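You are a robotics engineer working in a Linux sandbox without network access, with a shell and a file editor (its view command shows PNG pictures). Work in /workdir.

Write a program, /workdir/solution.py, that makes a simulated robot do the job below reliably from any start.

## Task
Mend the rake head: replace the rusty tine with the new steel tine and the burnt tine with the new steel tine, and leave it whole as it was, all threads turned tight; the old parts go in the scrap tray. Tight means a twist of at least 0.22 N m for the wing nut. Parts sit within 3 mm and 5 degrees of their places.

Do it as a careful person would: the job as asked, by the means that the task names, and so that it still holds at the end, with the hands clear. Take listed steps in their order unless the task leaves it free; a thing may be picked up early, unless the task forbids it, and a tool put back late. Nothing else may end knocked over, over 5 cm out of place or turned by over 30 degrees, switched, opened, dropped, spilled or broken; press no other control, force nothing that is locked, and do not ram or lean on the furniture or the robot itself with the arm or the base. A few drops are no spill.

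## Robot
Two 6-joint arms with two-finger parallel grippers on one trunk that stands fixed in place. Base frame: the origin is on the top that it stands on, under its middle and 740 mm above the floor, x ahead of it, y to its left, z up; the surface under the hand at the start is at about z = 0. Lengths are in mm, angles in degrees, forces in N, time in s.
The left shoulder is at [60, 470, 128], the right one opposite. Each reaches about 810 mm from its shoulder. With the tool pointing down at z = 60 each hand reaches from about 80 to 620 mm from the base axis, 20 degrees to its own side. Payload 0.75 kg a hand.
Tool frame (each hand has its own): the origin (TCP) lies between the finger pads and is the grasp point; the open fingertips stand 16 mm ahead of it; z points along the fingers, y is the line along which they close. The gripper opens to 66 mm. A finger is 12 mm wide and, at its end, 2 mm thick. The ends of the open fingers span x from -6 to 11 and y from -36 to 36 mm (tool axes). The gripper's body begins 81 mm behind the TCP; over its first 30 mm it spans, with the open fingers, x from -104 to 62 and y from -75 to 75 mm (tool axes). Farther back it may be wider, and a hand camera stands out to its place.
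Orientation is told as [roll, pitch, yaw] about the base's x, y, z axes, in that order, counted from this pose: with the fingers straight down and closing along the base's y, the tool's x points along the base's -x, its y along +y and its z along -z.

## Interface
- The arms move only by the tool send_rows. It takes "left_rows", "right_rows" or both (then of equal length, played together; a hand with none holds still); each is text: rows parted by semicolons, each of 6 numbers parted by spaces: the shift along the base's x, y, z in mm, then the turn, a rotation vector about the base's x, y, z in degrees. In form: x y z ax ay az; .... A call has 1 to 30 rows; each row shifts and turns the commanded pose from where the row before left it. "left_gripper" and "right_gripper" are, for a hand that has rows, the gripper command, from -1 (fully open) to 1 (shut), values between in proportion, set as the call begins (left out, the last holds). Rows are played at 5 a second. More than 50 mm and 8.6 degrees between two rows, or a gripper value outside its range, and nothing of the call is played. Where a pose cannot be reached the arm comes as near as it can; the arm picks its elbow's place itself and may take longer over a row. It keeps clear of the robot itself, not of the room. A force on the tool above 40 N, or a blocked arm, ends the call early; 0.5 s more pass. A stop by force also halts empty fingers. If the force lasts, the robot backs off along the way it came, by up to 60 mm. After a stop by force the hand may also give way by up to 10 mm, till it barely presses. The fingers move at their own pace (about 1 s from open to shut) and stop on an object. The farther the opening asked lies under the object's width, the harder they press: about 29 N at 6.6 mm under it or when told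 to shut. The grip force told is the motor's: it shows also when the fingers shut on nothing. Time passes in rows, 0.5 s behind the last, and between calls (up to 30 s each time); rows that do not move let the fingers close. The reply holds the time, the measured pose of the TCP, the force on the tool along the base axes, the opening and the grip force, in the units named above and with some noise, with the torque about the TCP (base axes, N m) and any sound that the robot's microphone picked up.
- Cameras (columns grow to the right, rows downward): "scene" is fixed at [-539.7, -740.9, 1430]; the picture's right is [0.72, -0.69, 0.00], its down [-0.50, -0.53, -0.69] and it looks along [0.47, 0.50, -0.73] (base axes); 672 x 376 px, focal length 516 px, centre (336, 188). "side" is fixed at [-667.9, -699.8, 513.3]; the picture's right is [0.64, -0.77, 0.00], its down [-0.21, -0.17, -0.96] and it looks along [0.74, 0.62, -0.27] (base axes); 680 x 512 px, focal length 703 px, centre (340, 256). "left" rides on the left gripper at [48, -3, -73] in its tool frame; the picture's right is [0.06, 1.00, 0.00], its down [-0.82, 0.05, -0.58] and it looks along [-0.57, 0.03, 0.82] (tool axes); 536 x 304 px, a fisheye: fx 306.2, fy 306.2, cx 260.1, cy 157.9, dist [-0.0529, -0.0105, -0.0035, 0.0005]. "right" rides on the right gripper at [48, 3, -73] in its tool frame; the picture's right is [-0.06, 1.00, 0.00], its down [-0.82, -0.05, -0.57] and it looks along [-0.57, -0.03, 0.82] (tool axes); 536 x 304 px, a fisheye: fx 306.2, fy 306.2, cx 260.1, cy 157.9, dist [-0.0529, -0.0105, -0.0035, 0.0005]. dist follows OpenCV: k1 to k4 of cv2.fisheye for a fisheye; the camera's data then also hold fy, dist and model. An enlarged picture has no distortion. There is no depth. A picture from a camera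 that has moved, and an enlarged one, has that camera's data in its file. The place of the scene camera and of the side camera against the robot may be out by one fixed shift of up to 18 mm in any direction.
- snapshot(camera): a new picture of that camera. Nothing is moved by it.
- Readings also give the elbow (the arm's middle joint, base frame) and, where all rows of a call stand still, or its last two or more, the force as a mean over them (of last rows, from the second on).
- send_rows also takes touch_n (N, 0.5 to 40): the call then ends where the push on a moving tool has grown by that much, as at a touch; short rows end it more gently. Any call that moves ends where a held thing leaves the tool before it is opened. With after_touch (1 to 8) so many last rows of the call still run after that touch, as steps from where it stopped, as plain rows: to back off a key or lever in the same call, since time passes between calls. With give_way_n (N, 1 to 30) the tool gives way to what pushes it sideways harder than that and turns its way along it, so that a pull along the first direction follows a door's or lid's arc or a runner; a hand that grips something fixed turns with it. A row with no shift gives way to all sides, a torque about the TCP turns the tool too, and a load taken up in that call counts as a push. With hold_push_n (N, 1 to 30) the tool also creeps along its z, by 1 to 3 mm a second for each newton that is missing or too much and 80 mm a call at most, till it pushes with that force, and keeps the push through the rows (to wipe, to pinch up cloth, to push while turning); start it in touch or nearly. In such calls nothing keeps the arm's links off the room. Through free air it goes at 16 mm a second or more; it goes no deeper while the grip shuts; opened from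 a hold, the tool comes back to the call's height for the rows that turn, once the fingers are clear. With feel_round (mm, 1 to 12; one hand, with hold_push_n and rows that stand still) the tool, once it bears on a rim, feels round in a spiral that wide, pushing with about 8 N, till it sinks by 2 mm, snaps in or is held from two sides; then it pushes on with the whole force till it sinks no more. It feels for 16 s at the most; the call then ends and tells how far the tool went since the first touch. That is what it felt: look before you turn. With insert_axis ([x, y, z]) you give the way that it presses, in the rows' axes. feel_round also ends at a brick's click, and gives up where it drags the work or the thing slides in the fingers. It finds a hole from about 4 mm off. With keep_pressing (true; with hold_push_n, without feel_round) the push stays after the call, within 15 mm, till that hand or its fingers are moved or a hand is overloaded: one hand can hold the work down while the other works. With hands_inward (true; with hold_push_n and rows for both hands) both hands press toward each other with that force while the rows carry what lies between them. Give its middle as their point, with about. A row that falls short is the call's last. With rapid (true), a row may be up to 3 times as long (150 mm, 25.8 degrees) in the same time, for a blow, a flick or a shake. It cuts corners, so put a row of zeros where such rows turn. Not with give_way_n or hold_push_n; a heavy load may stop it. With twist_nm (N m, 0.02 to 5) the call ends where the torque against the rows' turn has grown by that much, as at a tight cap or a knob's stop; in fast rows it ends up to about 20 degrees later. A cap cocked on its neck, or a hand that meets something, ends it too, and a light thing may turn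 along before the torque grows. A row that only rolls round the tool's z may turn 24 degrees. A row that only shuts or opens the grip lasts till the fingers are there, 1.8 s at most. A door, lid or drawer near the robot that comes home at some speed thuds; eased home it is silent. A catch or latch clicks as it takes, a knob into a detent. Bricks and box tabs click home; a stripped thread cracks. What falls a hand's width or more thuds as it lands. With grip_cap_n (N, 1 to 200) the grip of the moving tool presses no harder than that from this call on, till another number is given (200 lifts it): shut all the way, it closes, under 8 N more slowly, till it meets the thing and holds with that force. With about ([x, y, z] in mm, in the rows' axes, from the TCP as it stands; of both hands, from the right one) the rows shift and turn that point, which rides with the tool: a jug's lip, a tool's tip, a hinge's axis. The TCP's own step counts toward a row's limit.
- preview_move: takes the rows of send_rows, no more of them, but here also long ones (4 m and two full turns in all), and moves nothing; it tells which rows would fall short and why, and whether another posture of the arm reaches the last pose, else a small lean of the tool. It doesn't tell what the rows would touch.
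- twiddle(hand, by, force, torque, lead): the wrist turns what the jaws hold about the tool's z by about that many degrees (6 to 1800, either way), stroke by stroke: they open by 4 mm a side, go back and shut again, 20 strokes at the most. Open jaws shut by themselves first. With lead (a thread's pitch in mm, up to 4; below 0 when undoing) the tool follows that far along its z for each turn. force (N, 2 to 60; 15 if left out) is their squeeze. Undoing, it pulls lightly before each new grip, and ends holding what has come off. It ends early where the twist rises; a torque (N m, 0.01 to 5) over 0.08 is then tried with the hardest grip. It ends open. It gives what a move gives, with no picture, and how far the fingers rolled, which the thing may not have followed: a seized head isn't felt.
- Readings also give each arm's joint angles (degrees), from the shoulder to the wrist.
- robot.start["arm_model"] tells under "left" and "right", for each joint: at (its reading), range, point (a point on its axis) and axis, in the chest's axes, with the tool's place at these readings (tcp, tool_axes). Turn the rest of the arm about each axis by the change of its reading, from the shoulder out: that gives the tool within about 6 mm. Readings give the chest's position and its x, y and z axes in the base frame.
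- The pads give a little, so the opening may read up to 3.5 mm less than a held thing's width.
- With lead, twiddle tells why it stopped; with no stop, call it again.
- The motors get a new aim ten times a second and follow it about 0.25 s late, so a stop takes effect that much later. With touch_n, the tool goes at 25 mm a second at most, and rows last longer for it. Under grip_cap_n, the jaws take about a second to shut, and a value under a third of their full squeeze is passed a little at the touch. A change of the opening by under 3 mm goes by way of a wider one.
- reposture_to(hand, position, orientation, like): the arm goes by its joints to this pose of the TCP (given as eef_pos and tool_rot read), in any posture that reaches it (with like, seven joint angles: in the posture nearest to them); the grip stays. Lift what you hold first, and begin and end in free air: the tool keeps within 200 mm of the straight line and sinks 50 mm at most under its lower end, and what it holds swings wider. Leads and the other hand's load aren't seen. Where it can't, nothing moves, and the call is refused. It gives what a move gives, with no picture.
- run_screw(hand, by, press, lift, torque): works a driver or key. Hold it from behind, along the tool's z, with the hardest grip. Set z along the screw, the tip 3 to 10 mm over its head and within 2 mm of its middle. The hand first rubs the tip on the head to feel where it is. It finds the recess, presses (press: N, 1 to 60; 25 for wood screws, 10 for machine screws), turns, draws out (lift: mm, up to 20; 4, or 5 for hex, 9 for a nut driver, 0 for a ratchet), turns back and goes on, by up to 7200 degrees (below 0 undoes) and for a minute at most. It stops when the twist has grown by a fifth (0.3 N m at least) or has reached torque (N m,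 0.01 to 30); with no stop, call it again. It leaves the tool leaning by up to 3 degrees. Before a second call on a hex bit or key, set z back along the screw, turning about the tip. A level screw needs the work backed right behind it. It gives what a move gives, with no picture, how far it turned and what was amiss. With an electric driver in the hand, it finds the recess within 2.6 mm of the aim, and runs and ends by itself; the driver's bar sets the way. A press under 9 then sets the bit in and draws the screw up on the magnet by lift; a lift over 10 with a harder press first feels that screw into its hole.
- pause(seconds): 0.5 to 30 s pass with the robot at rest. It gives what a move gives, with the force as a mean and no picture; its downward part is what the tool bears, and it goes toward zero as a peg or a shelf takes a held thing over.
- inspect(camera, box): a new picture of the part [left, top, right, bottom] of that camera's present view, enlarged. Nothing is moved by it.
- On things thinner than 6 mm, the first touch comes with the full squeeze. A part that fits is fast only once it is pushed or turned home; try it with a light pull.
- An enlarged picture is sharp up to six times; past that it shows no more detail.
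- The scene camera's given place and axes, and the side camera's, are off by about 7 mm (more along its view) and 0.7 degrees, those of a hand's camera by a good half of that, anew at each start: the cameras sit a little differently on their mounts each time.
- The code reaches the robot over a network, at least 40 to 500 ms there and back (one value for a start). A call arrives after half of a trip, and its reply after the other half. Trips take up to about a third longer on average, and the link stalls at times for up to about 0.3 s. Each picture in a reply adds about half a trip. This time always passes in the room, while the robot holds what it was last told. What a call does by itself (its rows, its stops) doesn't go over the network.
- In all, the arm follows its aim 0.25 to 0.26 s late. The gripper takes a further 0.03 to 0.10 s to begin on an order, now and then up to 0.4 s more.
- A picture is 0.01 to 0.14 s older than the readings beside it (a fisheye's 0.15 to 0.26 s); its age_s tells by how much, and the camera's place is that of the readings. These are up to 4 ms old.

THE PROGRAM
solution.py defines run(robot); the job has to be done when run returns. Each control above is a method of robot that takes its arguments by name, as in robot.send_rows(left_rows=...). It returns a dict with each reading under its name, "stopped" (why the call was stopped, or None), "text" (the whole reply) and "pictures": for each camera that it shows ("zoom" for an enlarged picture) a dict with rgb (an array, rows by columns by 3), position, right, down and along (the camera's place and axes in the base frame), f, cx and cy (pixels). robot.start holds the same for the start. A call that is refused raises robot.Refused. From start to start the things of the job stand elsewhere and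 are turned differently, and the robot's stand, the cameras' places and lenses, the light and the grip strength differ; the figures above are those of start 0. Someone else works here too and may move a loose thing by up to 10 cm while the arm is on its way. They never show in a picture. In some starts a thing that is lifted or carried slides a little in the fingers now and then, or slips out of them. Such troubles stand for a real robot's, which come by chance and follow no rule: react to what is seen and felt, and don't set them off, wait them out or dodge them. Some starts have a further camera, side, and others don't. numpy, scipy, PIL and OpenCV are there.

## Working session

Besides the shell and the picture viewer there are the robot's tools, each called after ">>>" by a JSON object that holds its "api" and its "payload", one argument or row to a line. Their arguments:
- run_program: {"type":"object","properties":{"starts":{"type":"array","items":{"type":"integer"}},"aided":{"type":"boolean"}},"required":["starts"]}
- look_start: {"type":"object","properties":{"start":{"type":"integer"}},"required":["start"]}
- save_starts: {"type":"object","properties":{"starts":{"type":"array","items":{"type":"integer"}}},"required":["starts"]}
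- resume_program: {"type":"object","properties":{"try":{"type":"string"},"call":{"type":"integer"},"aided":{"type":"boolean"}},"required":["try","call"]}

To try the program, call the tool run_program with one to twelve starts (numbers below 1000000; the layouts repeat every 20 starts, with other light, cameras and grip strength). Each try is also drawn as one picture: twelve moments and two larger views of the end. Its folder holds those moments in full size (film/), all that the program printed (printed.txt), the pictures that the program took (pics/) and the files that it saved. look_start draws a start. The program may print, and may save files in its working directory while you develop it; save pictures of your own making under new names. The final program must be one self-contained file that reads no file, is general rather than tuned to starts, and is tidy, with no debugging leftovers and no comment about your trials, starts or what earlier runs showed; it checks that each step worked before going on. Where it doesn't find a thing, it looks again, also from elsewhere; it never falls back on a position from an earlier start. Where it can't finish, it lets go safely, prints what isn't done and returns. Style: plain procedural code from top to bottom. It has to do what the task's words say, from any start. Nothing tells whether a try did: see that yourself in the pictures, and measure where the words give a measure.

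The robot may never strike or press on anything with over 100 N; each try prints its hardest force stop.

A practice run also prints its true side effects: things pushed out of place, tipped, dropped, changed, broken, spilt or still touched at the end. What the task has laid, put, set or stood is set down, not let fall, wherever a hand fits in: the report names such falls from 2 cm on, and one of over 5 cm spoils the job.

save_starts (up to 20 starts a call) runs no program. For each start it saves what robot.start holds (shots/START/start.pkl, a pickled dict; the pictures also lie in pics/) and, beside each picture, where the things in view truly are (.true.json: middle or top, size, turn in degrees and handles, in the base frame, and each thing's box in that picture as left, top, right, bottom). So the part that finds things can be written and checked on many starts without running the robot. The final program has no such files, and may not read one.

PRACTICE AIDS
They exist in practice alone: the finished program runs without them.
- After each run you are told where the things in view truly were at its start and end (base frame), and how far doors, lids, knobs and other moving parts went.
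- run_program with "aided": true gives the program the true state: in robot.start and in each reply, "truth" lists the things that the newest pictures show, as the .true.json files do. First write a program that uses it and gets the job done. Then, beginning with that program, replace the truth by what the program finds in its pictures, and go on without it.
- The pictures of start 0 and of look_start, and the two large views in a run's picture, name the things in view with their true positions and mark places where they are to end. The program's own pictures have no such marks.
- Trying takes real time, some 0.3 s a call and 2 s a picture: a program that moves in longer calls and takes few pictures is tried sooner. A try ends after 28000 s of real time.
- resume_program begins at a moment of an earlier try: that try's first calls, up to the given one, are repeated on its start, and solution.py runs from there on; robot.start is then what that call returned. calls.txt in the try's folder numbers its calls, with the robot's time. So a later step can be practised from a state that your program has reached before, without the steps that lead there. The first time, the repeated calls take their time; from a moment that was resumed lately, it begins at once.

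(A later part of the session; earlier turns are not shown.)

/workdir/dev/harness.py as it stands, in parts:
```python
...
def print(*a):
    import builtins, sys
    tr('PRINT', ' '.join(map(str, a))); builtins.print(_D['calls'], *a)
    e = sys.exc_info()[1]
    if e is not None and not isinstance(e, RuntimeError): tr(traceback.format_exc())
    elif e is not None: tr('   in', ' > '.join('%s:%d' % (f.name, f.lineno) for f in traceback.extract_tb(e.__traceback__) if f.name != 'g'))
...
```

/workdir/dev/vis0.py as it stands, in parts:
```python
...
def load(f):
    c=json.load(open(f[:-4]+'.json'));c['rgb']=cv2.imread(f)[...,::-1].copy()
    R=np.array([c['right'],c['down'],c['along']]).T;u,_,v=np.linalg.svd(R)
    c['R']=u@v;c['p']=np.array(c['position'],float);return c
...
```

```bash
cd /workdir; awk '$1>=418 && $1<=684' runs/017_start100/trace.txt | grep -vE "^ *[0-9]+ +(fit|settle|= off|move|travel) " | sed -E 's/; the commanded.*//' | cut -c1-170 | head -330
```

```text
 418  share_in view418 1 1.00
 418  spot view418 STUD FOUND 0.63 of 1 <312.2 -56.5 147.2 y1.0 t0.0> shift [-0.63 -0.23  0.  ] [0. 0. 0.]
 418 ==== step 12 put_nut_on -160 clock 888 real 1668
 418  pick_up_nut [right,left] [nut,-160]
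 421    spot view421 NUT FOUND 0.60 of 1 <105.3 -146.5 0.8 y61.6 t0.6> shift [-2.91 -2.86 -1.05] [ 0.21  0.31 -0.82]
 424    spot view424 NUT FOUND 0.59 of 1 <105.3 -146.6 0.6 y61.4 t0.5> shift [-0.01 -0.04 -0.27] [-0.33  0.06 -0.2 ]
 427   grip 0 <105.5 -146.6 20.8 y60.8 t0.4> F[0.5 3.8 0.4] Tz-0.04 w38.1
 429    spot view429 NUT FOUND 0.53 of 1 <105.6 -149.7 39.7 y60.8 t0.7> shift [ 1.51 -0.15  0.56] [-0.28 -0.55  0.11]
 429     held [-1.51 -0.15 20.43] [ 0.3  -1.03 -0.11] pitch -1.0
 429  slip_nut_over right [nut,-160] -160
 431    spot view431 NUT FOUND 0.60 of 1 <308.7 -57.3 171.6 y149.8 t0.8> shift [ 0.16 -0.01  0.27] [-0.14 -0.15  0.21]
 431     held [-1.66 -0.15 20.16] [ 0.44 -1.18 -0.32] pitch -1.2
 434    spot view434 NUT FOUND 0.62 of 1 <300.4 -53.8 155.8 y149.9 t1.2> shift [-0.02  0.11 -0.  ] [ 0.58 -0.3   0.51]
 434     held [-1.64 -0.04 20.17] [-0.14 -1.47 -0.84] pitch -1.5
 434   spot view434 STUD FOUND 0.49 of 1 <311.3 -57.2 147.3 y0.9 t0.0> shift [-1.04 -0.58  0.  ] [0. 0. 0.]
 437   feel_down r<313.2 -57.4 162.5 y149.0 t1.5> [right]
 440     felt True
 441    spot view441 NUT FOUND 0.67 of 1 <311.2 -57.4 140.4 y149.9 t0.4> shift [0.34 0.18 3.64] [ 0.37 -0.24 -0.24]
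 441     held [-1.88  0.13 16.52] [-0.51 -1.7  -0.6 ] pitch -1.7
 443   grip 54 <313.3 -55.6 156.8 y149.3 t1.3> F[0.4 0.  1.3] Tz0.00 w54.2
 444  spot view444 NUT FOUND 0.67 of 1 <311.5 -57.7 140.9 y149.8 t0.0> shift [ 0.26  0.   -0.46] [-0.    0.   -0.15]
 450  run_down right [nut,-160]
 451    roll -181.97 <311.3 -54.8 160.7 y-31.2 t1.1> F[ -3.1  -3.  -11.3] Tz0.15 w37.8
 451     nut height 7.34
 452   roll 180 <312.7 -58.5 164.6 y147.2 t0.3> F[0.7 2.3 1.3] Tz-0.02 w53.9
 453   spot view453 NUT FOUND 0.66 of 1 <312.1 -57.9 140.7 y-31.7 t0.0> shift [ 0.02  0.06 -0.41] [-0.   0.   0.1]
 457    roll -183.80 <312.1 -55.5 158.9 y-33.9 t1.5> F[-2.6 -4.2 -3.4] Tz0.10 w37.8
 457     nut height 6.79
 458   roll 180 <311.1 -60.3 163.4 y144.9 t0.5> F[-5.4 -9.5 -2.4] Tz-0.03 w53.9
 461    roll -178.18 <311.4 -55.0 161.9 y-32.4 t1.8> F[ -4.   -5.3 -10.2] Tz0.12 w38.1
 461     nut height 6.17
 462   roll 180 <312.5 -60.6 164.7 y145.7 t0.5> F[-3.4 -6.6 -2.7] Tz-0.07 w54.2
 464    roll -180.95 <311.9 -55.8 162.1 y-31.4 t1.9> F[3.5 6.1 1. ] Tz0.08 w38.5
 464     nut height 5.55
 465   roll 180 <312.7 -58.8 162.4 y146.8 t1.2> F[-1.2 -1.8 -1.2] Tz-0.03 w54.6
 466   spot view466 NUT FOUND 0.68 of 1 <312.2 -57.9 138.6 y148.8 t0.0> shift [ 0.05 -0.13 -0.42] [ 0.   -0.    1.06]
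 473    roll -183.79 <313.0 -55.7 158.4 y-33.7 t0.6> F[ 4.2  6.  -0.5] Tz0.11 w38.1
 473     nut height 4.72
 474   roll 180 <312.2 -59.7 158.5 y144.5 t0.8> F[ 1.2  1.8 -0.3] Tz-0.06 w53.9
 475    roll -178.78 <312.4 -55.7 158.1 y-31.3 t0.6> F[ 1.8  4.5 -0.5] Tz0.11 w38.1
 475     nut height 4.11
 476   roll 180 <312.6 -59.5 158.2 y146.7 t0.8> F[-1.5 -2.4 -2. ] Tz-0.04 w54.2
 477    roll -180.16 <311.8 -55.3 157.8 y-30.6 t0.8> F[-0.1  1.  -0.6] Tz0.11 w38.1
 477     nut height 3.49
 478   roll 180 <313.7 -60.1 158.1 y146.6 t0.8> F[-0.1 -0.6 -1.2] Tz-0.08 w54.2
 479   spot view479 NUT FOUND 0.67 of 1 <312.2 -57.8 137.0 y-31.5 t0.0> shift [-0.03  0.17 -0.04] [ 0.    0.   -1.47]
 483    roll -183.38 <312.7 -54.8 158.9 y-33.0 t1.2> F[4.4 6.8 0. ] Tz0.08 w38.1
 483     nut height 2.86
 484   roll 180 <312.3 -59.7 158.7 y145.1 t0.6> F[ 0.4  0.5 -1.5] Tz-0.02 w54.2
 486    roll -179.97 <312.3 -55.2 158.9 y-31.7 t1.3> F[2.5 4.1 0.5] Tz0.10 w38.5
 486     nut height 2.24
 487   roll 180 <312.3 -58.8 159.2 y146.2 t0.5> F[ 0.5  0.  -1.4] Tz-0.04 w54.2
 488    roll -179.72 <312.1 -55.3 159.2 y-30.6 t1.2> F[ 0.3  1.2 -0.8] Tz0.14 w38.5
 488     nut height 1.62
 489   roll 180 <312.3 -58.4 160.2 y146.7 t0.6> F[ 2.   1.7 -0.1] Tz-0.07 w53.5
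 490   spot view490 NUT FOUND 0.65 of 1 <312.1 -57.8 134.7 y148.4 t0.0> shift [ 0.22 -0.06 -0.51] [-0.   -0.   -0.77]
 493     STOP stopped in row 21 (right hand): the torque grew by the amount asked
 493    roll -183.12 <311.9 -56.0 157.1 y2.9 t1.1> F[0.2 0.  1.3] Tz-0.10 w38.5
 493     nut height 1.06
 493    tighten right 0.11
 494     roll -3 <312.0 -55.8 157.2 y0.9 t1.1> F[0.2 2.  1.5] Tz0.07 w38.5
 495     roll -3 <312.0 -55.8 157.2 y-2.1 t1.1> F[1.4 1.1 1.8] Tz0.11 w38.5
 495     tight False
 496   roll 180 <311.2 -54.9 155.2 y176.5 t1.6> F[1.8 5.3 0.4] Tz-0.01 w54.2
 497   spot view497 NUT FOUND 0.64 of 1 <312.6 -58.1 134.0 y-3.6 t0.0> shift [-0.13 -0.01 -0.69] [-0.    0.   -5.18]
 503    roll -210.47 <314.5 -57.3 153.3 y-32.4 t0.5> F[-0.3  0.3 -7.1] Tz0.20 w38.1
 503     nut height 0.22
 504   roll 180 <312.5 -57.8 153.1 y145.5 t0.6> F[ 4.2  6.3 -0.5] Tz-0.05 w53.9
 505   spot view505 NUT FOUND 0.61 of 1 <312.1 -57.9 133.6 y148.2 t0.0> shift [ 0.14  0.01 -0.05] [ 0.  -0.   1.3]
 509    roll -181.55 <302.9 -54.2 154.2 y-31.0 t0.6> F[-2.4 -0.7  0. ] Tz0.61 w13.6
 509     nut height 0.25
 510   roll 180 <309.7 -55.6 152.9 y145.8 t0.8> F[5.2 9.  1.7] Tz-0.07 w53.5
 511   spot view511 NUT FOUND 0.58 of 5 <312.1 -57.8 133.1 y-90.7 t0.0> shift [-0.14 -0.24 -0.62] [ 0.   -0.    1.05]
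 518    roll -124.01 <308.7 -54.4 154.4 y-30.6 t0.2> F[-0.6 -3.  -1.9] Tz0.84 w14.7
 518     nut height 0.09
 519   roll 180 <310.5 -54.6 153.4 y146.3 t0.4> F[3.6 8.2 0.9] Tz-0.03 w53.9
 520   spot view520 NUT FOUND 0.61 of 1 <312.3 -57.9 133.4 y-96.4 t0.0> shift [-0.08 -0.03 -0.14] [-0.   -0.   -5.74]
 525    roll -118.67 <304.6 -54.2 154.6 y-31.1 t0.9> F[-4.6 -4.6  0.2] Tz0.58 w12.9
 525     nut height -0.05
 526   roll 180 <312.0 -54.9 154.6 y145.8 t0.2> F[4.  6.7 1.6] Tz-0.06 w53.9
 527   spot view527 NUT FOUND 0.59 of 1 <313.1 -57.8 133.1 y-91.8 t0.0> shift [-0.12 -0.05 -0.42] [0.   0.   4.51]
 531    roll -121.55 <305.7 -53.4 153.6 y-30.1 t1.0> F[-3.3 -3.9 -0.8] Tz0.84 w12.9
 531     nut height -0.11
 532   roll 180 <315.7 -57.8 150.2 y145.6 t0.1> F[ 5.3  6.1 -0.5] Tz-0.13 w53.9
 533   spot view533 NUT FOUND 0.57 of 1 <312.4 -57.9 133.2 y-98.0 t0.0> shift [-0.05 -0.08 -0.25] [ 0.   -0.   -6.14]
 539    roll -116.23 <302.8 -53.6 155.0 y-30.9 t0.4> F[-3.7 -1.9 -0.6] Tz0.56 w12.9
 539     nut height -0.25
 540   roll 180 <311.3 -55.4 155.2 y145.7 t0.7> F[2.4 6.1 1.3] Tz-0.08 w53.9
 541   spot view541 NUT FOUND 0.56 of 1 <313.3 -57.8 133.5 y-89.6 t0.0> shift [-0.07  0.12  0.03] [0.   0.   8.26]
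 544    roll -123.52 <302.4 -55.4 155.8 y-31.2 t1.2> F[-3.6 -0.7  2.7] Tz0.50 w8.0
 544     nut height -0.24
 545   roll 180 <312.7 -54.6 155.9 y145.4 t0.7> F[ 2.9  4.5 -0.2] Tz-0.04 w53.5
 546   spot view546 NUT FOUND 0.53 of 1 <313.7 -57.0 134.0 y-88.0 t0.0> shift [0.1  0.21 0.77] [0.   0.   1.65]
 549    roll -126.62 <302.3 -56.0 155.7 y-32.3 t1.7> F[-3.9 -1.2  3.1] Tz0.47 w8.4
 549     nut height -0.14
 550   roll 180 <312.5 -55.5 156.0 y144.9 t0.4> F[ 0.9  1.4 -1.2] Tz-0.06 w53.9
 551   spot view551 NUT FOUND 0.54 of 1 <313.1 -56.4 132.9 y-85.4 t0.0> shift [-0.18 -0.28 -0.39] [-0.   -0.    2.68]
 554    roll -126.67 <322.0 -61.0 156.3 y-31.3 t0.7> F[ 3.6 -1.5 -0.7] Tz0.89 w14.7
 554     nut height -0.14
 555   roll 180 <316.0 -55.8 155.2 y145.5 t0.3> F[ 1.1  0.4 -1. ] Tz-0.09 w53.9
 556   spot view556 NUT FOUND 0.62 of 1 <312.5 -57.6 132.9 y-99.7 t0.0> shift [-0.2  -0.22 -0.65] [ -0.    -0.   -14.27]
 560     STOP stopped in row 17 (right hand): the torque grew by the amount asked
 560    roll -114.13 <304.8 -52.5 154.4 y-24.6 t0.5> F[-1.7 -1.8  0.8] Tz0.32 w10.1
 560     nut height -0.17
 560    tighten right 0.15
 560     tight False
 561   roll 180 <306.3 -51.8 153.7 y153.7 t0.5> F[2.5 4.8 1.3] Tz-0.08 w54.6
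 562   spot view562 NUT FOUND 0.56 of 1 <313.3 -56.4 132.9 y-97.8 t0.0> shift [-0.24 -0.02 -0.51] [-0.    0.    1.89]
 568    roll -115.78 <308.7 -53.8 154.8 y-30.7 t0.7> F[-0.8 -1.7  0.4] Tz0.76 w14.7
 568     nut height -0.31
 569   roll 180 <313.1 -54.8 154.7 y145.7 t0.6> F[0.8 3.8 0.5] Tz-0.02 w53.9
 570   spot view570 NUT FOUND 0.59 of 1 <312.0 -57.7 132.8 y-97.2 t0.0> shift [-0.09 -0.26 -0.52] [ 0.   -0.    0.58]
 577     STOP stopped in row 4 (right hand): the torque grew by the amount asked
 577    roll -117.22 <313.4 -58.2 153.8 y74.7 t0.4> F[2.9 5.1 3.6] Tz-0.45 w37.4
 577     nut height -0.37
 577    tighten right 0.15
 578     roll -3 <313.3 -57.8 153.7 y73.8 t0.3> F[2.9 4.4 0.3] Tz0.33 w37.4
 579     roll -3 <313.5 -57.1 153.4 y71.1 t0.2> F[-1.1 -3.1  0.1] Tz0.41 w37.4
 580     roll -3 <313.6 -56.2 153.7 y68.2 t0.3> F[-2.3 -3.1  0.1] Tz0.33 w37.1
 581     roll -3 <314.0 -55.4 153.5 y64.8 t0.5> F[4.1 5.8 0. ] Tz0.29 w36.8
 582     roll -3 <314.5 -54.5 153.5 y62.0 t0.6> F[ 0.3 -0.1 -0.5] Tz0.33 w36.4
 583     roll -3 <314.7 -53.8 153.7 y58.5 t0.8> F[ 0.5  1.3 -0.8] Tz0.15 w35.7
 584     roll -3 <315.0 -53.7 153.7 y55.9 t0.8> F[ 4.5  4.3 -0.5] Tz0.39 w34.6
 585     roll -3 <314.6 -54.3 153.5 y52.3 t0.6> F[ 5.9 10.   0.9] Tz0.01 w33.2
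 585     tight False
 586   roll 0 <314.8 -54.3 153.6 y52.2 t0.6> F[ 0.3 -1.3  0.1] Tz0.03 w54.2
 587   spot view587 NUT FOUND 0.54 of 1 <312.3 -57.3 134.8 y-97.2 t0.0> shift [-0.19  0.07  1.57] [-0.   -0.    9.79]
 590    roll -116.50 <308.2 -53.9 153.2 y-29.7 t0.7> F[ 3.6  5.8 -0.4] Tz0.80 w14.3
 590     nut height -0.15
 591   roll 180 <313.4 -58.2 153.2 y146.2 t0.5> F[ 2.4  3.9 -0.2] Tz-0.05 w54.6
 592   spot view592 NUT FOUND 0.58 of 1 <312.0 -57.7 133.4 y-98.3 t0.0> shift [-0.13 -0.27 -0.31] [ 0.   -0.   -1.32]
 599     STOP stopped in row 16 (right hand): the torque grew by the amount asked
 599    roll -116.59 <306.6 -54.4 152.6 y-15.2 t0.8> F[-0.6 -1.5  0.4] Tz-0.10 w11.9
 599     nut height 0.05
 599    tighten right 0.17
 599     tight False
 600    STOP stopped in row 9 (right hand): the arm was blocked
 600   roll 180 <312.1 -53.5 147.9 y140.0 t2.1> F[-1.   2.   2.6] Tz-1.36 w60.9
 601   spot view601 NUT FOUND 0.58 of 1 <311.8 -57.0 134.5 y-89.8 t0.0> shift [-0.75  0.14  0.75] [-0.    0.    8.84]
 602     STOP stopped in row 4 (right hand): the held thing left the tool
 602  PRINT trouble: a hand met something
 602     in attempt:2053 > put_nut_on:1540 > run_down:1523 > swing_back:1387 > centre_on_nut:1356 > settle:1004 > require:966
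 602  regain_footing
 604   grip 61.50 <259.0 340.9 296.4 y0.8 t0.8> F[-0.9  0.5 -1.2] Tz-0.04 w61.6
 604   rise_clear left
 606   grip 66.00 <311.1 -55.1 148.1 y133.2 t1.1> F[1.1 1.7 1.3] Tz0.02 w66.1
 607   rise_clear right
 609  spot view609 NUT FOUND 0.53 of 1 <313.8 -58.2 133.9 y-88.8 t0.0> shift [0.64 0.37 0.12] [0.   0.   0.53]
 613  spot view613 NUT FOUND 0.56 of 1 <313.8 -58.2 133.5 y-88.7 t0.0> shift [ 0.51  0.11 -0.12] [-0.    0.    0.24]
 616  run_down right [nut,-160]
 617     STOP stopped in row 18 (right hand): the torque grew by the amount asked
 617    roll -124.02 <324.6 -61.3 154.8 y-27.1 t2.1> F[2.  0.2 0.7] Tz0.29 w11.9
 617     nut height 0.27
 617    tighten right 0.10
 617     tight False
 618   roll 180 <323.9 -58.7 151.6 y150.7 t3.5> F[4.9 9.1 1.3] Tz-0.05 w53.5
 619   spot view619 NUT FOUND 0.61 of 2 <313.1 -57.8 133.8 y-37.7 t0.0> shift [0.06 0.22 0.02] [-0.   -0.   21.05]
 625    roll -175.81 <301.2 -55.8 156.7 y-29.7 t2.4> F[-0.1  4.2  6.8] Tz0.53 w8.4
 625     nut height 0.29
 626   roll 180 <312.4 -56.6 152.0 y146.1 t0.6> F[ 7.5 10.8  1.8] Tz-0.03 w54.2
 627   spot view627 NUT FOUND 0.59 of 5 <313.4 -56.9 133.4 y94.3 t0.0> shift [ 0.1   0.3  -0.24] [ 0.    0.   11.94]
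 632    roll -126.85 <302.6 -54.7 156.2 y-29.8 t2.6> F[-3.6 -2.4  4.3] Tz0.51 w7.7
 632     nut height 0.38
 633   roll 180 <313.3 -52.8 150.5 y146.3 t0.3> F[ 7.8 10.7  1.6] Tz-0.04 w53.9
 634   spot view634 NUT FOUND 0.59 of 1 <313.6 -56.3 133.4 y88.5 t0.0> shift [ 0.21  0.22 -0.23] [ 0.   -0.   -5.74]
 639    roll -123.28 <328.3 -59.0 156.8 y-32.6 t0.6> F[12.7  8.5  6.7] Tz0.45 w7.3
 639     nut height 0.45
 640   roll 180 <313.7 -53.9 148.8 y140.9 t0.6> F[ 0.4 10.2  1.3] Tz-2.69 w61.9
 641   spot view641 NUT FOUND 0.59 of 1 <314.0 -57.3 133.4 y87.4 t0.0> shift [ 0.11 -0.1  -0.47] [-0.   -0.   -1.22]
 642     STOP stopped in row 5 (right hand): the held thing left the tool
 642  PRINT trouble: a hand met something
 642     in attempt:2053 > put_nut_on:1540 > run_down:1523 > swing_back:1387 > centre_on_nut:1356 > settle:1004 > require:966
 642  regain_footing
 644   grip 66.00 <259.4 340.9 296.9 y0.9 t1.0> F[-0.5 -0.3  1.7] Tz0.01 w65.5
 644   rise_clear left
 646   grip 66.00 <314.1 -53.9 146.3 y129.0 t0.4> F[ 0.4 -1.   0.2] Tz-0.01 w66.1
 647   rise_clear right
 649  spot view649 NUT FOUND 0.57 of 1 <314.0 -57.6 134.6 y87.3 t0.0> shift [-0.23  0.01  0.9 ] [-0.    0.   -0.07]
 653  spot view653 NUT FOUND 0.57 of 1 <314.1 -57.8 133.8 y88.1 t0.0> shift [-0.16 -0.03  0.08] [-0.    0.    0.81]
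 655  run_down right [nut,-160]
 656     STOP stopped in row 17 (right hand): the torque grew by the amount asked
 656    roll -120.13 <308.9 -54.9 154.5 y-15.0 t1.1> F[-0.7 -1.6 -0.2] Tz0.06 w12.6
 656     nut height 0.38
 656    tighten right 0.10
 656     tight False
 657   roll 180 <300.6 -50.5 149.8 y163.4 t2.5> F[-2.3  3.9 -1.1] Tz-0.17 w54.2
 658   spot view658 NUT FOUND 0.59 of 1 <314.4 -57.7 133.3 y91.5 t0.0> shift [ 0.15 -0.11 -0.61] [0.   0.   3.41]
 665     STOP stopped in row 10 (right hand): the held thing left the tool
 665    roll -126.34 <296.8 -53.9 154.5 y46.2 t1.9> F[-3.7  3.7  5.1] Tz-0.15 w4.5
 665     nut height 0.33
 665    tighten right 0.10
 665     tight False
 666   roll 0 <296.0 -54.1 154.5 y45.6 t1.9> F[ 1.  -0.3  1.2] Tz0.03 w54.2
 667   spot view667 NUT FOUND 0.47 of 6 <314.0 -56.4 133.9 y-117.1 t0.0> shift [-0.61 -0.91 -0.1 ] [-0.  -0.   1.4]
 671     STOP stopped in row 5 (right hand): the torque grew by the amount asked
 671    roll -96.57 <313.5 -60.1 153.6 y60.3 t0.8> F[-0.5 -0.7  2.2] Tz-0.50 w37.4
 671     nut height 0.35
 671    tighten right 0.10
 672     roll -3 <314.0 -59.6 153.5 y59.2 t0.6> F[3.5 5.  4.1] Tz0.35 w37.4
 673     roll -3 <313.3 -58.7 153.5 y56.6 t0.6> F[-3.1 -5.6 -4.9] Tz0.41 w37.4
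 674     roll -3 <313.6 -57.6 153.6 y53.4 t0.3> F[-1.9 -4.6 -5.8] Tz0.41 w37.4
 675     roll -3 <314.1 -56.9 153.3 y50.4 t0.3> F[-4.  -7.4 -6.2] Tz0.40 w37.1
 676     roll -3 <314.6 -56.1 153.4 y47.3 t0.3> F[-1.3 -3.3 -6. ] Tz0.38 w36.8
 677     roll -3 <315.4 -55.4 153.3 y44.0 t0.5> F[ 1.   0.8 -3.1] Tz0.29 w36.4
 678     roll -3 <315.9 -55.0 153.3 y41.0 t0.6> F[ 0.6  1.2 -5. ] Tz0.29 w36.0
 679     roll -3 <316.5 -54.8 153.4 y38.0 t0.6> F[-0.9 -2.  -7.4] Tz0.23 w35.0
 680     roll -3 <316.3 -55.4 153.4 y35.1 t0.4> F[5.4 8.3 0.5] Tz0.23 w33.9
 680     tight True
 682  grip 54 <316.8 -55.3 153.4 y34.3 t0.2> F[-0.7 -1.8 -1.6] Tz0.02 w54.2
 684  spot view684 NUT FOUND 0.52 of 6 <313.8 -57.3 133.3 y-117.2 t0.0> shift [-0.16  0.05 -0.49] [-0.  -0.   4.1]
 684 ==== step 13 put_nut_on 0 clock 1513 real 2875
 684  pick_up_nut [left,right] [nut,0]
```

```bash
cd /workdir/dev; cat > t30.py <<'E'
import pickle,sys,numpy as np
np.set_printoptions(suppress=True,linewidth=220,precision=2)
for run in sys.argv[1:]:
    L=pickle.load(open(f'/workdir/runs/{run}/log.pkl','rb'))
    print(run)
    for e in L:
        a=e['args']
        if 'twist_nm' in a:
            h='left' if 'left_rows' in a else 'right'
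            R=np.array([[float(x) for x in r.split()] for r in a[h+'_rows'].split(';')])
            r=e['r']
            w=r[h+'_gripper_width']; tz=r[h+'_wrist_torque'][2]
            if a['twist_nm']<.2 or r['stopped'] or w<36 or tz>.2:
                print(e['n'],h[0],a['twist_nm'],len(R),'r1',R[0,3:],'r2',R[1],'r3',R[2,3:],'w',w,'Tz',tz,(r['stopped'] or '')[:60])
E
python3 t30.py 017_start100 017_start114 017_start104 | cut -c1-200
```

```text
017_start100
493 r 0.13 25 r1 [0. 0. 0.] r2 [ 0.26 -0.06  4.87  0.53 -0.33 -0.03] r3 [-0.12 -0.04 -7.96] w 38.5 Tz -0.1 stopped in row 21 (right hand): the torque grew by the amoun
503 r 0.13 29 r1 [0. 0. 0.] r2 [ 0.14 -0.96  5.08  0.49 -0.3  -0.07] r3 [-0.09 -0.08 -7.79] w 38.1 Tz 0.2 
509 r 0.13 25 r1 [0. 0. 0.] r2 [-0.07 -0.19  4.57  0.47 -0.3  -0.01] r3 [-0.08 -0.09 -7.89] w 13.6 Tz 0.61 
518 r 0.13 18 r1 [0. 0. 0.] r2 [-1.47  0.69  4.9   0.51 -0.32  0.19] r3 [-0.06 -0.11 -7.75] w 14.7 Tz 0.84 
525 r 0.13 17 r1 [0. 0. 0.] r2 [-1.44  0.91  3.51  0.38 -0.24  0.2 ] r3 [-0.1  -0.16 -7.91] w 12.9 Tz 0.58 
531 r 0.13 18 r1 [0. 0. 0.] r2 [-1.6   0.62  2.72  0.26 -0.17  0.2 ] r3 [-0.13 -0.16 -7.59] w 12.9 Tz 0.84 
539 r 0.13 17 r1 [0. 0. 0.] r2 [-0.04 -0.7   6.18  0.61 -0.38 -0.04] r3 [ 0.01 -0.14 -7.75] w 12.9 Tz 0.56 
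544 r 0.13 18 r1 [0. 0. 0.] r2 [-1.9   0.52  4.71  0.45 -0.29  0.23] r3 [-0.01 -0.09 -7.72] w 8.0 Tz 0.5 
549 r 0.13 18 r1 [0. 0. 0.] r2 [-1.47 -0.17  4.96  0.45 -0.29  0.14] r3 [-0.09 -0.1  -7.91] w 8.4 Tz 0.47 
554 r 0.13 18 r1 [0. 0. 0.] r2 [-0.26 -0.47  4.64  0.45 -0.28 -0.  ] r3 [-0.09 -0.12 -7.92] w 14.7 Tz 0.89 
560 r 0.13 17 r1 [0. 0. 0.] r2 [ 1.97  0.4  -5.53 -0.49  0.3  -0.17] r3 [-0.04 -0.17 -7.61] w 10.1 Tz 0.32 stopped in row 17 (right hand): the torque grew by the amoun
568 r 0.13 17 r1 [0. 0. 0.] r2 [-0.19  0.12 -6.12 -0.66  0.42  0.03] r3 [-0.1  -0.08 -7.72] w 14.7 Tz 0.76 
577 r 0.13 17 r1 [0. 0. 0.] r2 [ 0.5  -0.5   2.64  0.27 -0.17 -0.08] r3 [-0.11 -0.14 -7.81] w 37.4 Tz -0.45 stopped in row 4 (right hand): the torque grew by the amount
590 r 0.13 17 r1 [0. 0. 0.] r2 [-0.71  1.48 -5.12 -0.48  0.3   0.17] r3 [-0.07 -0.1  -7.77] w 14.3 Tz 0.8 
599 r 0.13 17 r1 [0. 0. 0.] r2 [ 0.66 -0.57  6.28  0.66 -0.42 -0.1 ] r3 [-0.03 -0.12 -7.77] w 11.9 Tz -0.1 stopped in row 16 (right hand): the torque grew by the amoun
617 r 0.13 18 r1 [0. 0. 0.] r2 [ 0.68 -0.97  5.92  0.6  -0.37 -0.13] r3 [ 0.06 -0.15 -7.75] w 11.9 Tz 0.29 stopped in row 18 (right hand): the torque grew by the amoun
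625 r 0.13 24 r1 [0. 0. 0.] r2 [-2.72  0.57  6.    0.57 -0.36  0.31] r3 [-0.12 -0.08 -7.99] w 8.4 Tz 0.53 
632 r 0.13 18 r1 [0. 0. 0.] r2 [-2.45  2.01 -6.85 -0.71  0.45  0.38] r3 [-0.15 -0.11 -7.93] w 7.7 Tz 0.51 
639 r 0.13 18 r1 [0. 0. 0.] r2 [-2.11  1.66  0.42  0.07 -0.04  0.32] r3 [-0.14 -0.07 -7.7 ] w 7.3 Tz 0.45 
656 r 0.13 18 r1 [0. 0. 0.] r2 [ 1.44 -1.3   4.82  0.5  -0.3  -0.23] r3 [ 0.06 -0.09 -7.51] w 12.6 Tz 0.06 stopped in row 17 (right hand): the torque grew by the amoun
665 r 0.13 18 r1 [0. 0. 0.] r2 [-2.61  0.4   6.68  0.63 -0.41  0.29] r3 [-0.22 -0.08 -7.89] w 4.5 Tz -0.15 stopped in row 10 (right hand): the held thing left the tool
671 r 0.13 15 r1 [0. 0. 0.] r2 [ 2.19 -2.51  2.12  0.14 -0.09 -0.38] r3 [-0.38 -0.12 -7.42] w 37.4 Tz -0.5 stopped in row 5 (right hand): the torque grew by the amount
757 l 0.13 25 r1 [0. 0. 0.] r2 [-0.37  0.35 -0.64  0.1   0.06 -0.02] r3 [ 0.7  -0.17 -7.92] w 38.1 Tz -0.13 stopped in row 6 (left hand): the torque grew by the amount 
764 l 0.13 21 r1 [0. 0. 0.] r2 [-0.13 -0.37 -0.16  0.    0.   -0.04] r3 [ 0.67 -0.17 -7.65] w 38.1 Tz 0.12 
771 l 0.13 25 r1 [0. 0. 0.] r2 [-1.24 -1.52 -4.01  0.41  0.26 -0.23] r3 [ 0.62 -0.36 -7.83] w 38.1 Tz -0.14 stopped in row 10 (left hand): the torque grew by the amount
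779 l 0.13 17 r1 [0. 0. 0.] r2 [ 0.03 -0.46  0.31 -0.06 -0.04 -0.03] r3 [ 0.56 -0.36 -7.69] w 15.7 Tz -0.44 stopped in row 16 (left hand): the held thing left the tool;
786 l 0.13 30 r1 [0. 0. 0.] r2 [-1.87 -0.4   2.59 -0.24 -0.16 -0.22] r3 [ 0.43 -0.37 -7.9 ] w 38.1 Tz -0.41 stopped in row 4 (left hand): the torque grew by the amount 
857 l 0.13 25 r1 [0. 0. 0.] r2 [ 1.91  0.25 -0.54  0.04  0.05  0.24] r3 [ 0.31 -0.15 -7.85] w 38.1 Tz 0.08 
862 l 0.13 25 r1 [0. 0. 0.] r2 [ 2.85 -0.23 -0.5   0.03  0.03  0.29] r3 [ 0.4  -0.09 -7.89] w 38.1 Tz 0.3 
867 l 0.13 25 r1 [0. 0. 0.] r2 [ 1.84  0.01 -1.19  0.12  0.13  0.21] r3 [ 0.37 -0.07 -7.81] w 34.3 Tz 0.02 
873 l 0.13 30 r1 [0. 0. 0.] r2 [ 1.5  -1.27 -1.43  0.14  0.16  0.  ] r3 [ 0.42 -0.13 -7.8 ] w 8.0 Tz -0.02 stopped in row 24 (left hand): the torque grew by the amount
882 l 0.13 30 r1 [0. 0. 0.] r2 [-1.83 -0.44 -4.73  0.55  0.62 -0.26] r3 [ 0.53 -0.14 -7.91] w 0.0 Tz -0.08 stopped in row 29 (left hand): the held thing left the tool;
891 l 0.13 30 r1 [0. 0. 0.] r2 [ 2.82  1.56 -1.7   0.18  0.2   0.51] r3 [ 0.51 -0.23 -7.92] w 16.4 Tz 2.47 
892 l 0.13 4 r1 [ 0.51 -0.23 -7.92] r2 [ 0.    0.    0.    0.51 -0.23 -7.92] r3 [ 0.51 -0.23 -7.92] w 17.1 Tz 0.78 stopped in row 2 (left hand): the torque grew by the amount 
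897 l 0.13 24 r1 [0. 0. 0.] r2 [ 0.93  2.54 -5.04  0.58  0.66  0.42] r3 [ 0.58 -0.13 -7.71] w 21.3 Tz 0.7 stopped in row 24 (left hand): the arm was blocked; the comm
902 l 0.13 24 r1 [0. 0. 0.] r2 [ 2.23  1.37 -2.94  0.32  0.37  0.42] r3 [ 0.6  -0.14 -7.73] w 20.3 Tz 0.57 stopped in row 24 (left hand): the arm was blocked; the comm
907 l 0.13 24 r1 [0. 0. 0.] r2 [ 1.02  2.64 -4.92  0.56  0.65  0.45] r3 [ 0.53 -0.11 -7.63] w 9.1 Tz 0.07 
913 l 0.13 24 r1 [0. 0. 0.] r2 [ 0.65 -1.14 -1.63  0.17  0.19 -0.07] r3 [ 0.55 -0.14 -7.75] w 3.8 Tz 0.2 stopped in row 14 (left hand): the torque grew by the amount
921 l 0.13 4 r1 [0. 0. 0.] r2 [ 0.04 -2.19 -0.3   0.02  0.02 -0.27] r3 [ 0.59 -0.14 -6.92] w 38.1 Tz -0.42 stopped in row 4 (left hand): the torque grew by the amount 
017_start114
490 r 0.13 25 r1 [0. 0. 0.] r2 [ 0.6  -0.54 -0.43 -0.07  0.03 -0.09] r3 [-0.11  0.54 -7.74] w 38.2 Tz 0.19 
499 r 0.13 25 r1 [0. 0. 0.] r2 [-0.81  0.19  3.7   0.39 -0.17  0.09] r3 [-0.22  0.44 -7.96] w 12.8 Tz 0.48 
508 r 0.13 18 r1 [0. 0. 0.] r2 [ 0.51 -0.33  3.11  0.33 -0.15 -0.07] r3 [-0.17  0.4  -7.49] w 16.2 Tz 0.48 
515 r 0.13 19 r1 [0. 0. 0.] r2 [ 0.23  0.35 -4.26 -0.43  0.19 -0.01] r3 [-0.15  0.51 -7.61] w 15.0 Tz 0.76 
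522 r 0.13 17 r1 [0. 0. 0.] r2 [ 0.16 -0.47  3.97  0.4  -0.18 -0.04] r3 [-0.19  0.44 -7.58] w 13.1 Tz 0.73 
527 r 0.13 16 r1 [0. 0. 0.] r2 [-0.58  0.64 -5.77 -0.6   0.27  0.09] r3 [-0.15  0.51 -7.95] w 15.1 Tz 0.39 
531 r 0.13 18 r1 [0. 0. 0.] r2 [-0.23 -0.27 -2.45 -0.3   0.13  0.01] r3 [-0.16  0.53 -7.53] w 16.2 Tz 0.55 
537 r 0.13 18 r1 [0. 0. 0.] r2 [-0.95  0.5  -1.1  -0.11  0.05  0.12] r3 [-0.15  0.64 -7.76] w 16.0 Tz 0.55 
542 r 0.13 18 r1 [0. 0. 0.] r2 [-0.62 -0.36  3.44  0.32 -0.14  0.05] r3 [-0.19  0.56 -7.84] w 13.4 Tz 0.56 
551 r 0.13 17 r1 [0. 0. 0.] r2 [-0.6   1.1  -4.4  -0.41  0.18  0.11] r3 [-0.1   0.57 -7.67] w 8.3 Tz 0.39 
557 r 0.13 18 r1 [0. 0. 0.] r2 [-0.89 -0.19  5.24  0.53 -0.23  0.08] r3 [-0.17  0.53 -7.54] w 14.6 Tz 0.75 
562 r 0.13 16 r1 [0. 0. 0.] r2 [-1.22  0.4  -4.66 -0.52  0.23  0.14] r3 [-0.12  0.58 -7.96] w 15.5 Tz 0.5 
567 r 0.13 18 r1 [0. 0. 0.] r2 [-1.53  0.03  4.67  0.46 -0.2   0.16] r3 [-0.15  0.59 -7.61] w 13.3 Tz 0.79 
572 r 0.13 17 r1 [0. 0. 0.] r2 [-1.39  0.34 -2.58 -0.3   0.14  0.16] r3 [-0.1   0.56 -7.48] w 7.0 Tz 0.44 
596 r 0.13 16 r1 [0. 0. 0.] r2 [-0.54  0.41 -5.97 -0.64  0.29  0.07] r3 [-0.17  0.5  -7.98] w 7.5 Tz 0.41 
600 r 0.13 17 r1 [0. 0. 0.] r2 [ 0.93  0.45 -3.87 -0.36  0.16 -0.07] r3 [-0.17  0.55 -7.72] w 14.3 Tz 0.8 
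608 r 0.13 17 r1 [0. 0. 0.] r2 [ 0.58  0.52 -4.05 -0.38  0.17 -0.04] r3 [-0.15  0.55 -7.49] w 15.1 Tz 0.36 
617 r 0.13 17 r1 [0. 0. 0.] r2 [-1.17  0.57  5.89  0.65 -0.29  0.15] r3 [-0.16  0.48 -7.87] w 16.0 Tz 0.46 
622 r 0.13 18 r1 [0. 0. 0.] r2 [ 1.16  0.42 -4.06 -0.37  0.17 -0.1 ] r3 [-0.23  0.55 -7.97] w 14.5 Tz 0.77 
628 r 0.13 17 r1 [0. 0. 0.] r2 [ 0.93 -0.3   5.34  0.59 -0.26 -0.11] r3 [-0.2   0.45 -7.47] w 15.5 Tz 0.36 
632 r 0.13 18 r1 [0. 0. 0.] r2 [ 1.08  0.5  -3.92 -0.35  0.16 -0.09] r3 [-0.19  0.49 -7.65] w 13.9 Tz 0.83 
637 r 0.13 16 r1 [0. 0. 0.] r2 [ 0.38  0.71 -4.83 -0.46  0.2  -0.01] r3 [-0.19  0.52 -7.97] w 12.9 Tz 0.53 
642 r 0.13 17 r1 [0. 0. 0.] r2 [-0.53  0.76 -5.54 -0.56  0.25  0.09] r3 [-0.11  0.49 -7.54] w 12.6 Tz 0.46 
651 r 0.13 17 r1 [0. 0. 0.] r2 [-0.87  1.02 -5.16 -0.51  0.23  0.14] r3 [-0.14  0.46 -7.78] w 15.5 Tz 0.31 
655 r 0.13 18 r1 [0. 0. 0.] r2 [ 0.71  0.4  -4.51 -0.44  0.2  -0.06] r3 [-0.19  0.54 -7.87] w 12.6 Tz 0.8 
661 r 0.13 16 r1 [0. 0. 0.] r2 [ 1.05 -0.39  5.18  0.57 -0.25 -0.13] r3 [-0.14  0.43 -7.81] w 11.9 Tz 0.52 
667 r 0.13 16 r1 [0. 0. 0.] r2 [ 0.39  0.15 -6.19 -0.66  0.29 -0.03] r3 [-0.16  0.51 -7.89] w 12.1 Tz 0.55 
672 r 0.13 16 r1 [0. 0. 0.] r2 [-0.5   0.44 -5.15 -0.54  0.24  0.07] r3 [-0.12  0.53 -7.96] w 12.8 Tz 0.71 
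676 r 0.13 17 r1 [0. 0. 0.] r2 [ 0.03  1.   -4.97 -0.46  0.21  0.04] r3 [-0.18  0.53 -7.47] w 12.8 Tz 0.51 
681 r 0.13 17 r1 [0. 0. 0.] r2 [-1.3   0.45  6.09  0.65 -0.29  0.15] r3 [-0.11  0.43 -7.57] w 15.3 Tz 0.61 
686 r 0.13 17 r1 [0. 0. 0.] r2 [ 0.64 -1.17  6.27  0.6  -0.27 -0.12] r3 [-0.19  0.44 -7.96] w 16.0 Tz 0.49 
690 r 0.13 19 r1 [0. 0. 0.] r2 [ 2.21 -0.45 -6.54 -0.68  0.3  -0.25] r3 [-0.19  0.51 -7.6 ] w 38.2 Tz -0.41 stopped in row 5 (right hand): the torque grew by the amount
702 r 0.13 18 r1 [0. 0. 0.] r2 [-0.22  0.7  -7.39 -0.76  0.34  0.06] r3 [-0.14  0.41 -7.68] w 16.0 Tz 0.53 
707 r 0.13 18 r1 [0. 0. 0.] r2 [ 1.53  0.1  -5.49 -0.54  0.24 -0.15] r3 [-0.21  0.47 -7.9 ] w 16.0 Tz 0.52 
714 r 0.13 18 r1 [0. 0. 0.] r2 [ 0.8  -1.    3.57  0.33 -0.15 -0.13] r3 [-0.2   0.47 -7.87] w 14.3 Tz 0.35 stopped in row 18 (right hand): the torque grew by the amoun
720 r 0.13 23 r1 [0. 0. 0.] r2 [ 1.37 -0.3  -4.31 -0.45  0.2  -0.16] r3 [-0.18  0.47 -7.86] w 14.6 Tz 0.02 stopped in row 23 (right hand): the torque grew by the amoun
729 r 0.13 17 r1 [0. 0. 0.] r2 [-0.56  0.93 -7.63 -0.79  0.35  0.1 ] r3 [-0.13  0.42 -7.65] w 7.1 Tz 0.43 
734 r 0.13 17 r1 [0. 0. 0.] r2 [-0.14  1.11 -5.13 -0.48  0.22  0.07] r3 [-0.14  0.4  -7.58] w 15.5 Tz 0.33 
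741 r 0.13 18 r1 [0. 0. 0.] r2 [ 1.42 -0.69 -2.92 -0.33  0.15 -0.18] r3 [-0.13  0.52 -7.63] w 11.1 Tz 0.14 stopped in row 17 (right hand): the torque grew by the amoun
767 r 0.13 25 r1 [0. 0. 0.] r2 [ 1.67 -0.37 -4.47 -0.47  0.21 -0.19] r3 [-0.25  0.36 -7.65] w 38.2 Tz -0.19 stopped in row 6 (right hand): the torque grew by the amount
842 l 0.13 25 r1 [0. 0. 0.] r2 [-0.76 -0.13 -0.73  0.11  0.07 -0.11] r3 [ 0.09 -0.24 -7.94] w 38.2 Tz 0.11 
845 l 0.13 25 r1 [0. 0. 0.] r2 [ 0.42  1.24 -0.98  0.16  0.1   0.15] r3 [ 0.07 -0.22 -7.82] w 36.0 Tz 0.17 
849 l 0.13 28 r1 [0. 0. 0.] r2 [-0.28  2.3   0.36  0.03  0.02  0.14] r3 [ 0.09 -0.16 -7.86] w 11.6 Tz 0.07 
855 l 0.13 22 r1 [0. 0. 0.] r2 [-1.88 -0.08 -5.01  0.69  0.42 -0.25] r3 [ 0.22 -0.25 -7.73] w 16.3 Tz 1.24 
864 l 0.13 19 r1 [0. 0. 0.] r2 [-0.37 -1.25 -2.2   0.26  0.16 -0.15] r3 [ 0.06 -0.19 -7.78] w 15.1 Tz 0.21 stopped in row 19 (left hand): the torque grew by the amount
870 l 0.13 19 r1 [0. 0. 0.] r2 [ 1.56  0.47 -2.68  0.34  0.21  0.24] r3 [ 0.13 -0.23 -7.81] w 16.3 Tz 1.15 
874 l 0.13 19 r1 [0. 0. 0.] r2 [ 0.26 -0.08 -3.4   0.44  0.27  0.03] r3 [ 0.17 -0.18 -7.79] w 19.0 Tz 0.63 
879 l 0.13 19 r1 [0. 0. 0.] r2 [-0.98  0.96 -1.61  0.26  0.16 -0.05] r3 [ 0.15 -0.27 -7.7 ] w 20.4 Tz 1.0 
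883 l 0.13 19 r1 [0. 0. 0.] r2 [-0.22 -1.56 -3.09  0.36  0.22 -0.15] r3 [ 0.18 -0.19 -7.71] w 16.2 Tz 0.21 stopped in row 18 (left hand): the torque grew by the amount
888 l 0.13 19 r1 [0. 0. 0.] r2 [ 0.23  0.54 -3.18  0.43  0.26  0.07] r3 [ 0.23 -0.22 -7.72] w 19.0 Tz 0.61 
893 l 0.13 19 r1 [0. 0. 0.] r2 [-1.67 -0.54  0.23 -0.01 -0.01 -0.26] r3 [ 0.25 -0.24 -7.66] w 38.2 Tz -0.47 stopped in row 4 (left hand): the torque grew by the amount 
969 l 0.13 25 r1 [0. 0. 0.] r2 [-0.75  0.24 -1.16  0.15  0.18 -0.06] r3 [ 0.19 -0.03 -7.85] w 38.2 Tz 0.12 
975 l 0.13 25 r1 [0. 0. 0.] r2 [-1.41  0.25 -1.48  0.18  0.22 -0.15] r3 [ 0.17 -0.07 -7.79] w 15.0 Tz -0.13 stopped in row 17 (left hand): the torque grew by the amount
983 l 0.13 22 r1 [0. 0. 0.] r2 [-0.28 -0.73 -0.75  0.11  0.13 -0.17] r3 [ 0.18  0.01 -7.71] w 15.1 Tz 0.06 stopped in row 20 (left hand): the torque grew by the amount
988 l 0.13 20 r1 [0. 0. 0.] r2 [ 0.8  -1.7   0.67 -0.07 -0.08 -0.18] r3 [ 0.08 -0.17 -7.78] w 37.6 Tz -0.57 stopped in row 5 (left hand): the torque grew by the amount 
017_start104
535 r 0.13 25 r1 [0. 0. 0.] r2 [ 0.78 -0.26  0.59  0.08 -0.06 -0.11] r3 [ 0.1   0.06 -7.76] w 38.4 Tz 0.21 
539 r 0.13 25 r1 [0. 0. 0.] r2 [ 0.62  1.12 -0.62 -0.02  0.01  0.03] r3 [ 0.09  0.04 -7.97] w 38.4 Tz -0.29 stopped in row 7 (right hand): the torque grew by the amount
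615 l 0.13 25 r1 [0. 0. 0.] r2 [ 0.04 -0.81 -2.45  0.16  0.08 -0.04] r3 [ 0.25  0.18 -7.83] w 37.8 Tz -0.1 stopped in row 20 (left hand): the torque grew by the amount
624 l 0.13 30 r1 [0. 0. 0.] r2 [ 0.89  0.92 -4.74  0.55  0.28  0.13] r3 [ 0.36  0.06 -7.84] w 38.2 Tz 0.15 
633 l 0.13 25 r1 [0. 0. 0.] r2 [ 0.24 -0.71 -5.3   0.46  0.23 -0.01] r3 [ 0.37  0.11 -7.84] w 38.0 Tz -0.1 stopped in row 21 (left hand): the torque grew by the amount
645 l 0.13 28 r1 [0. 0. 0.] r2 [-1.81 -0.62 -5.    0.57  0.29 -0.2 ] r3 [ 0.35  0.06 -7.83] w 38.4 Tz -0.22 stopped in row 6 (left hand): the torque grew by the amount 
728 l 0.13 25 r1 [0. 0. 0.] r2 [-1.16  0.56  3.81 -0.4  -0.3  -0.08] r3 [ 0.36  0.11 -7.78] w 38.2 Tz -0.27 stopped in row 20 (left hand): the torque grew by the amount
```

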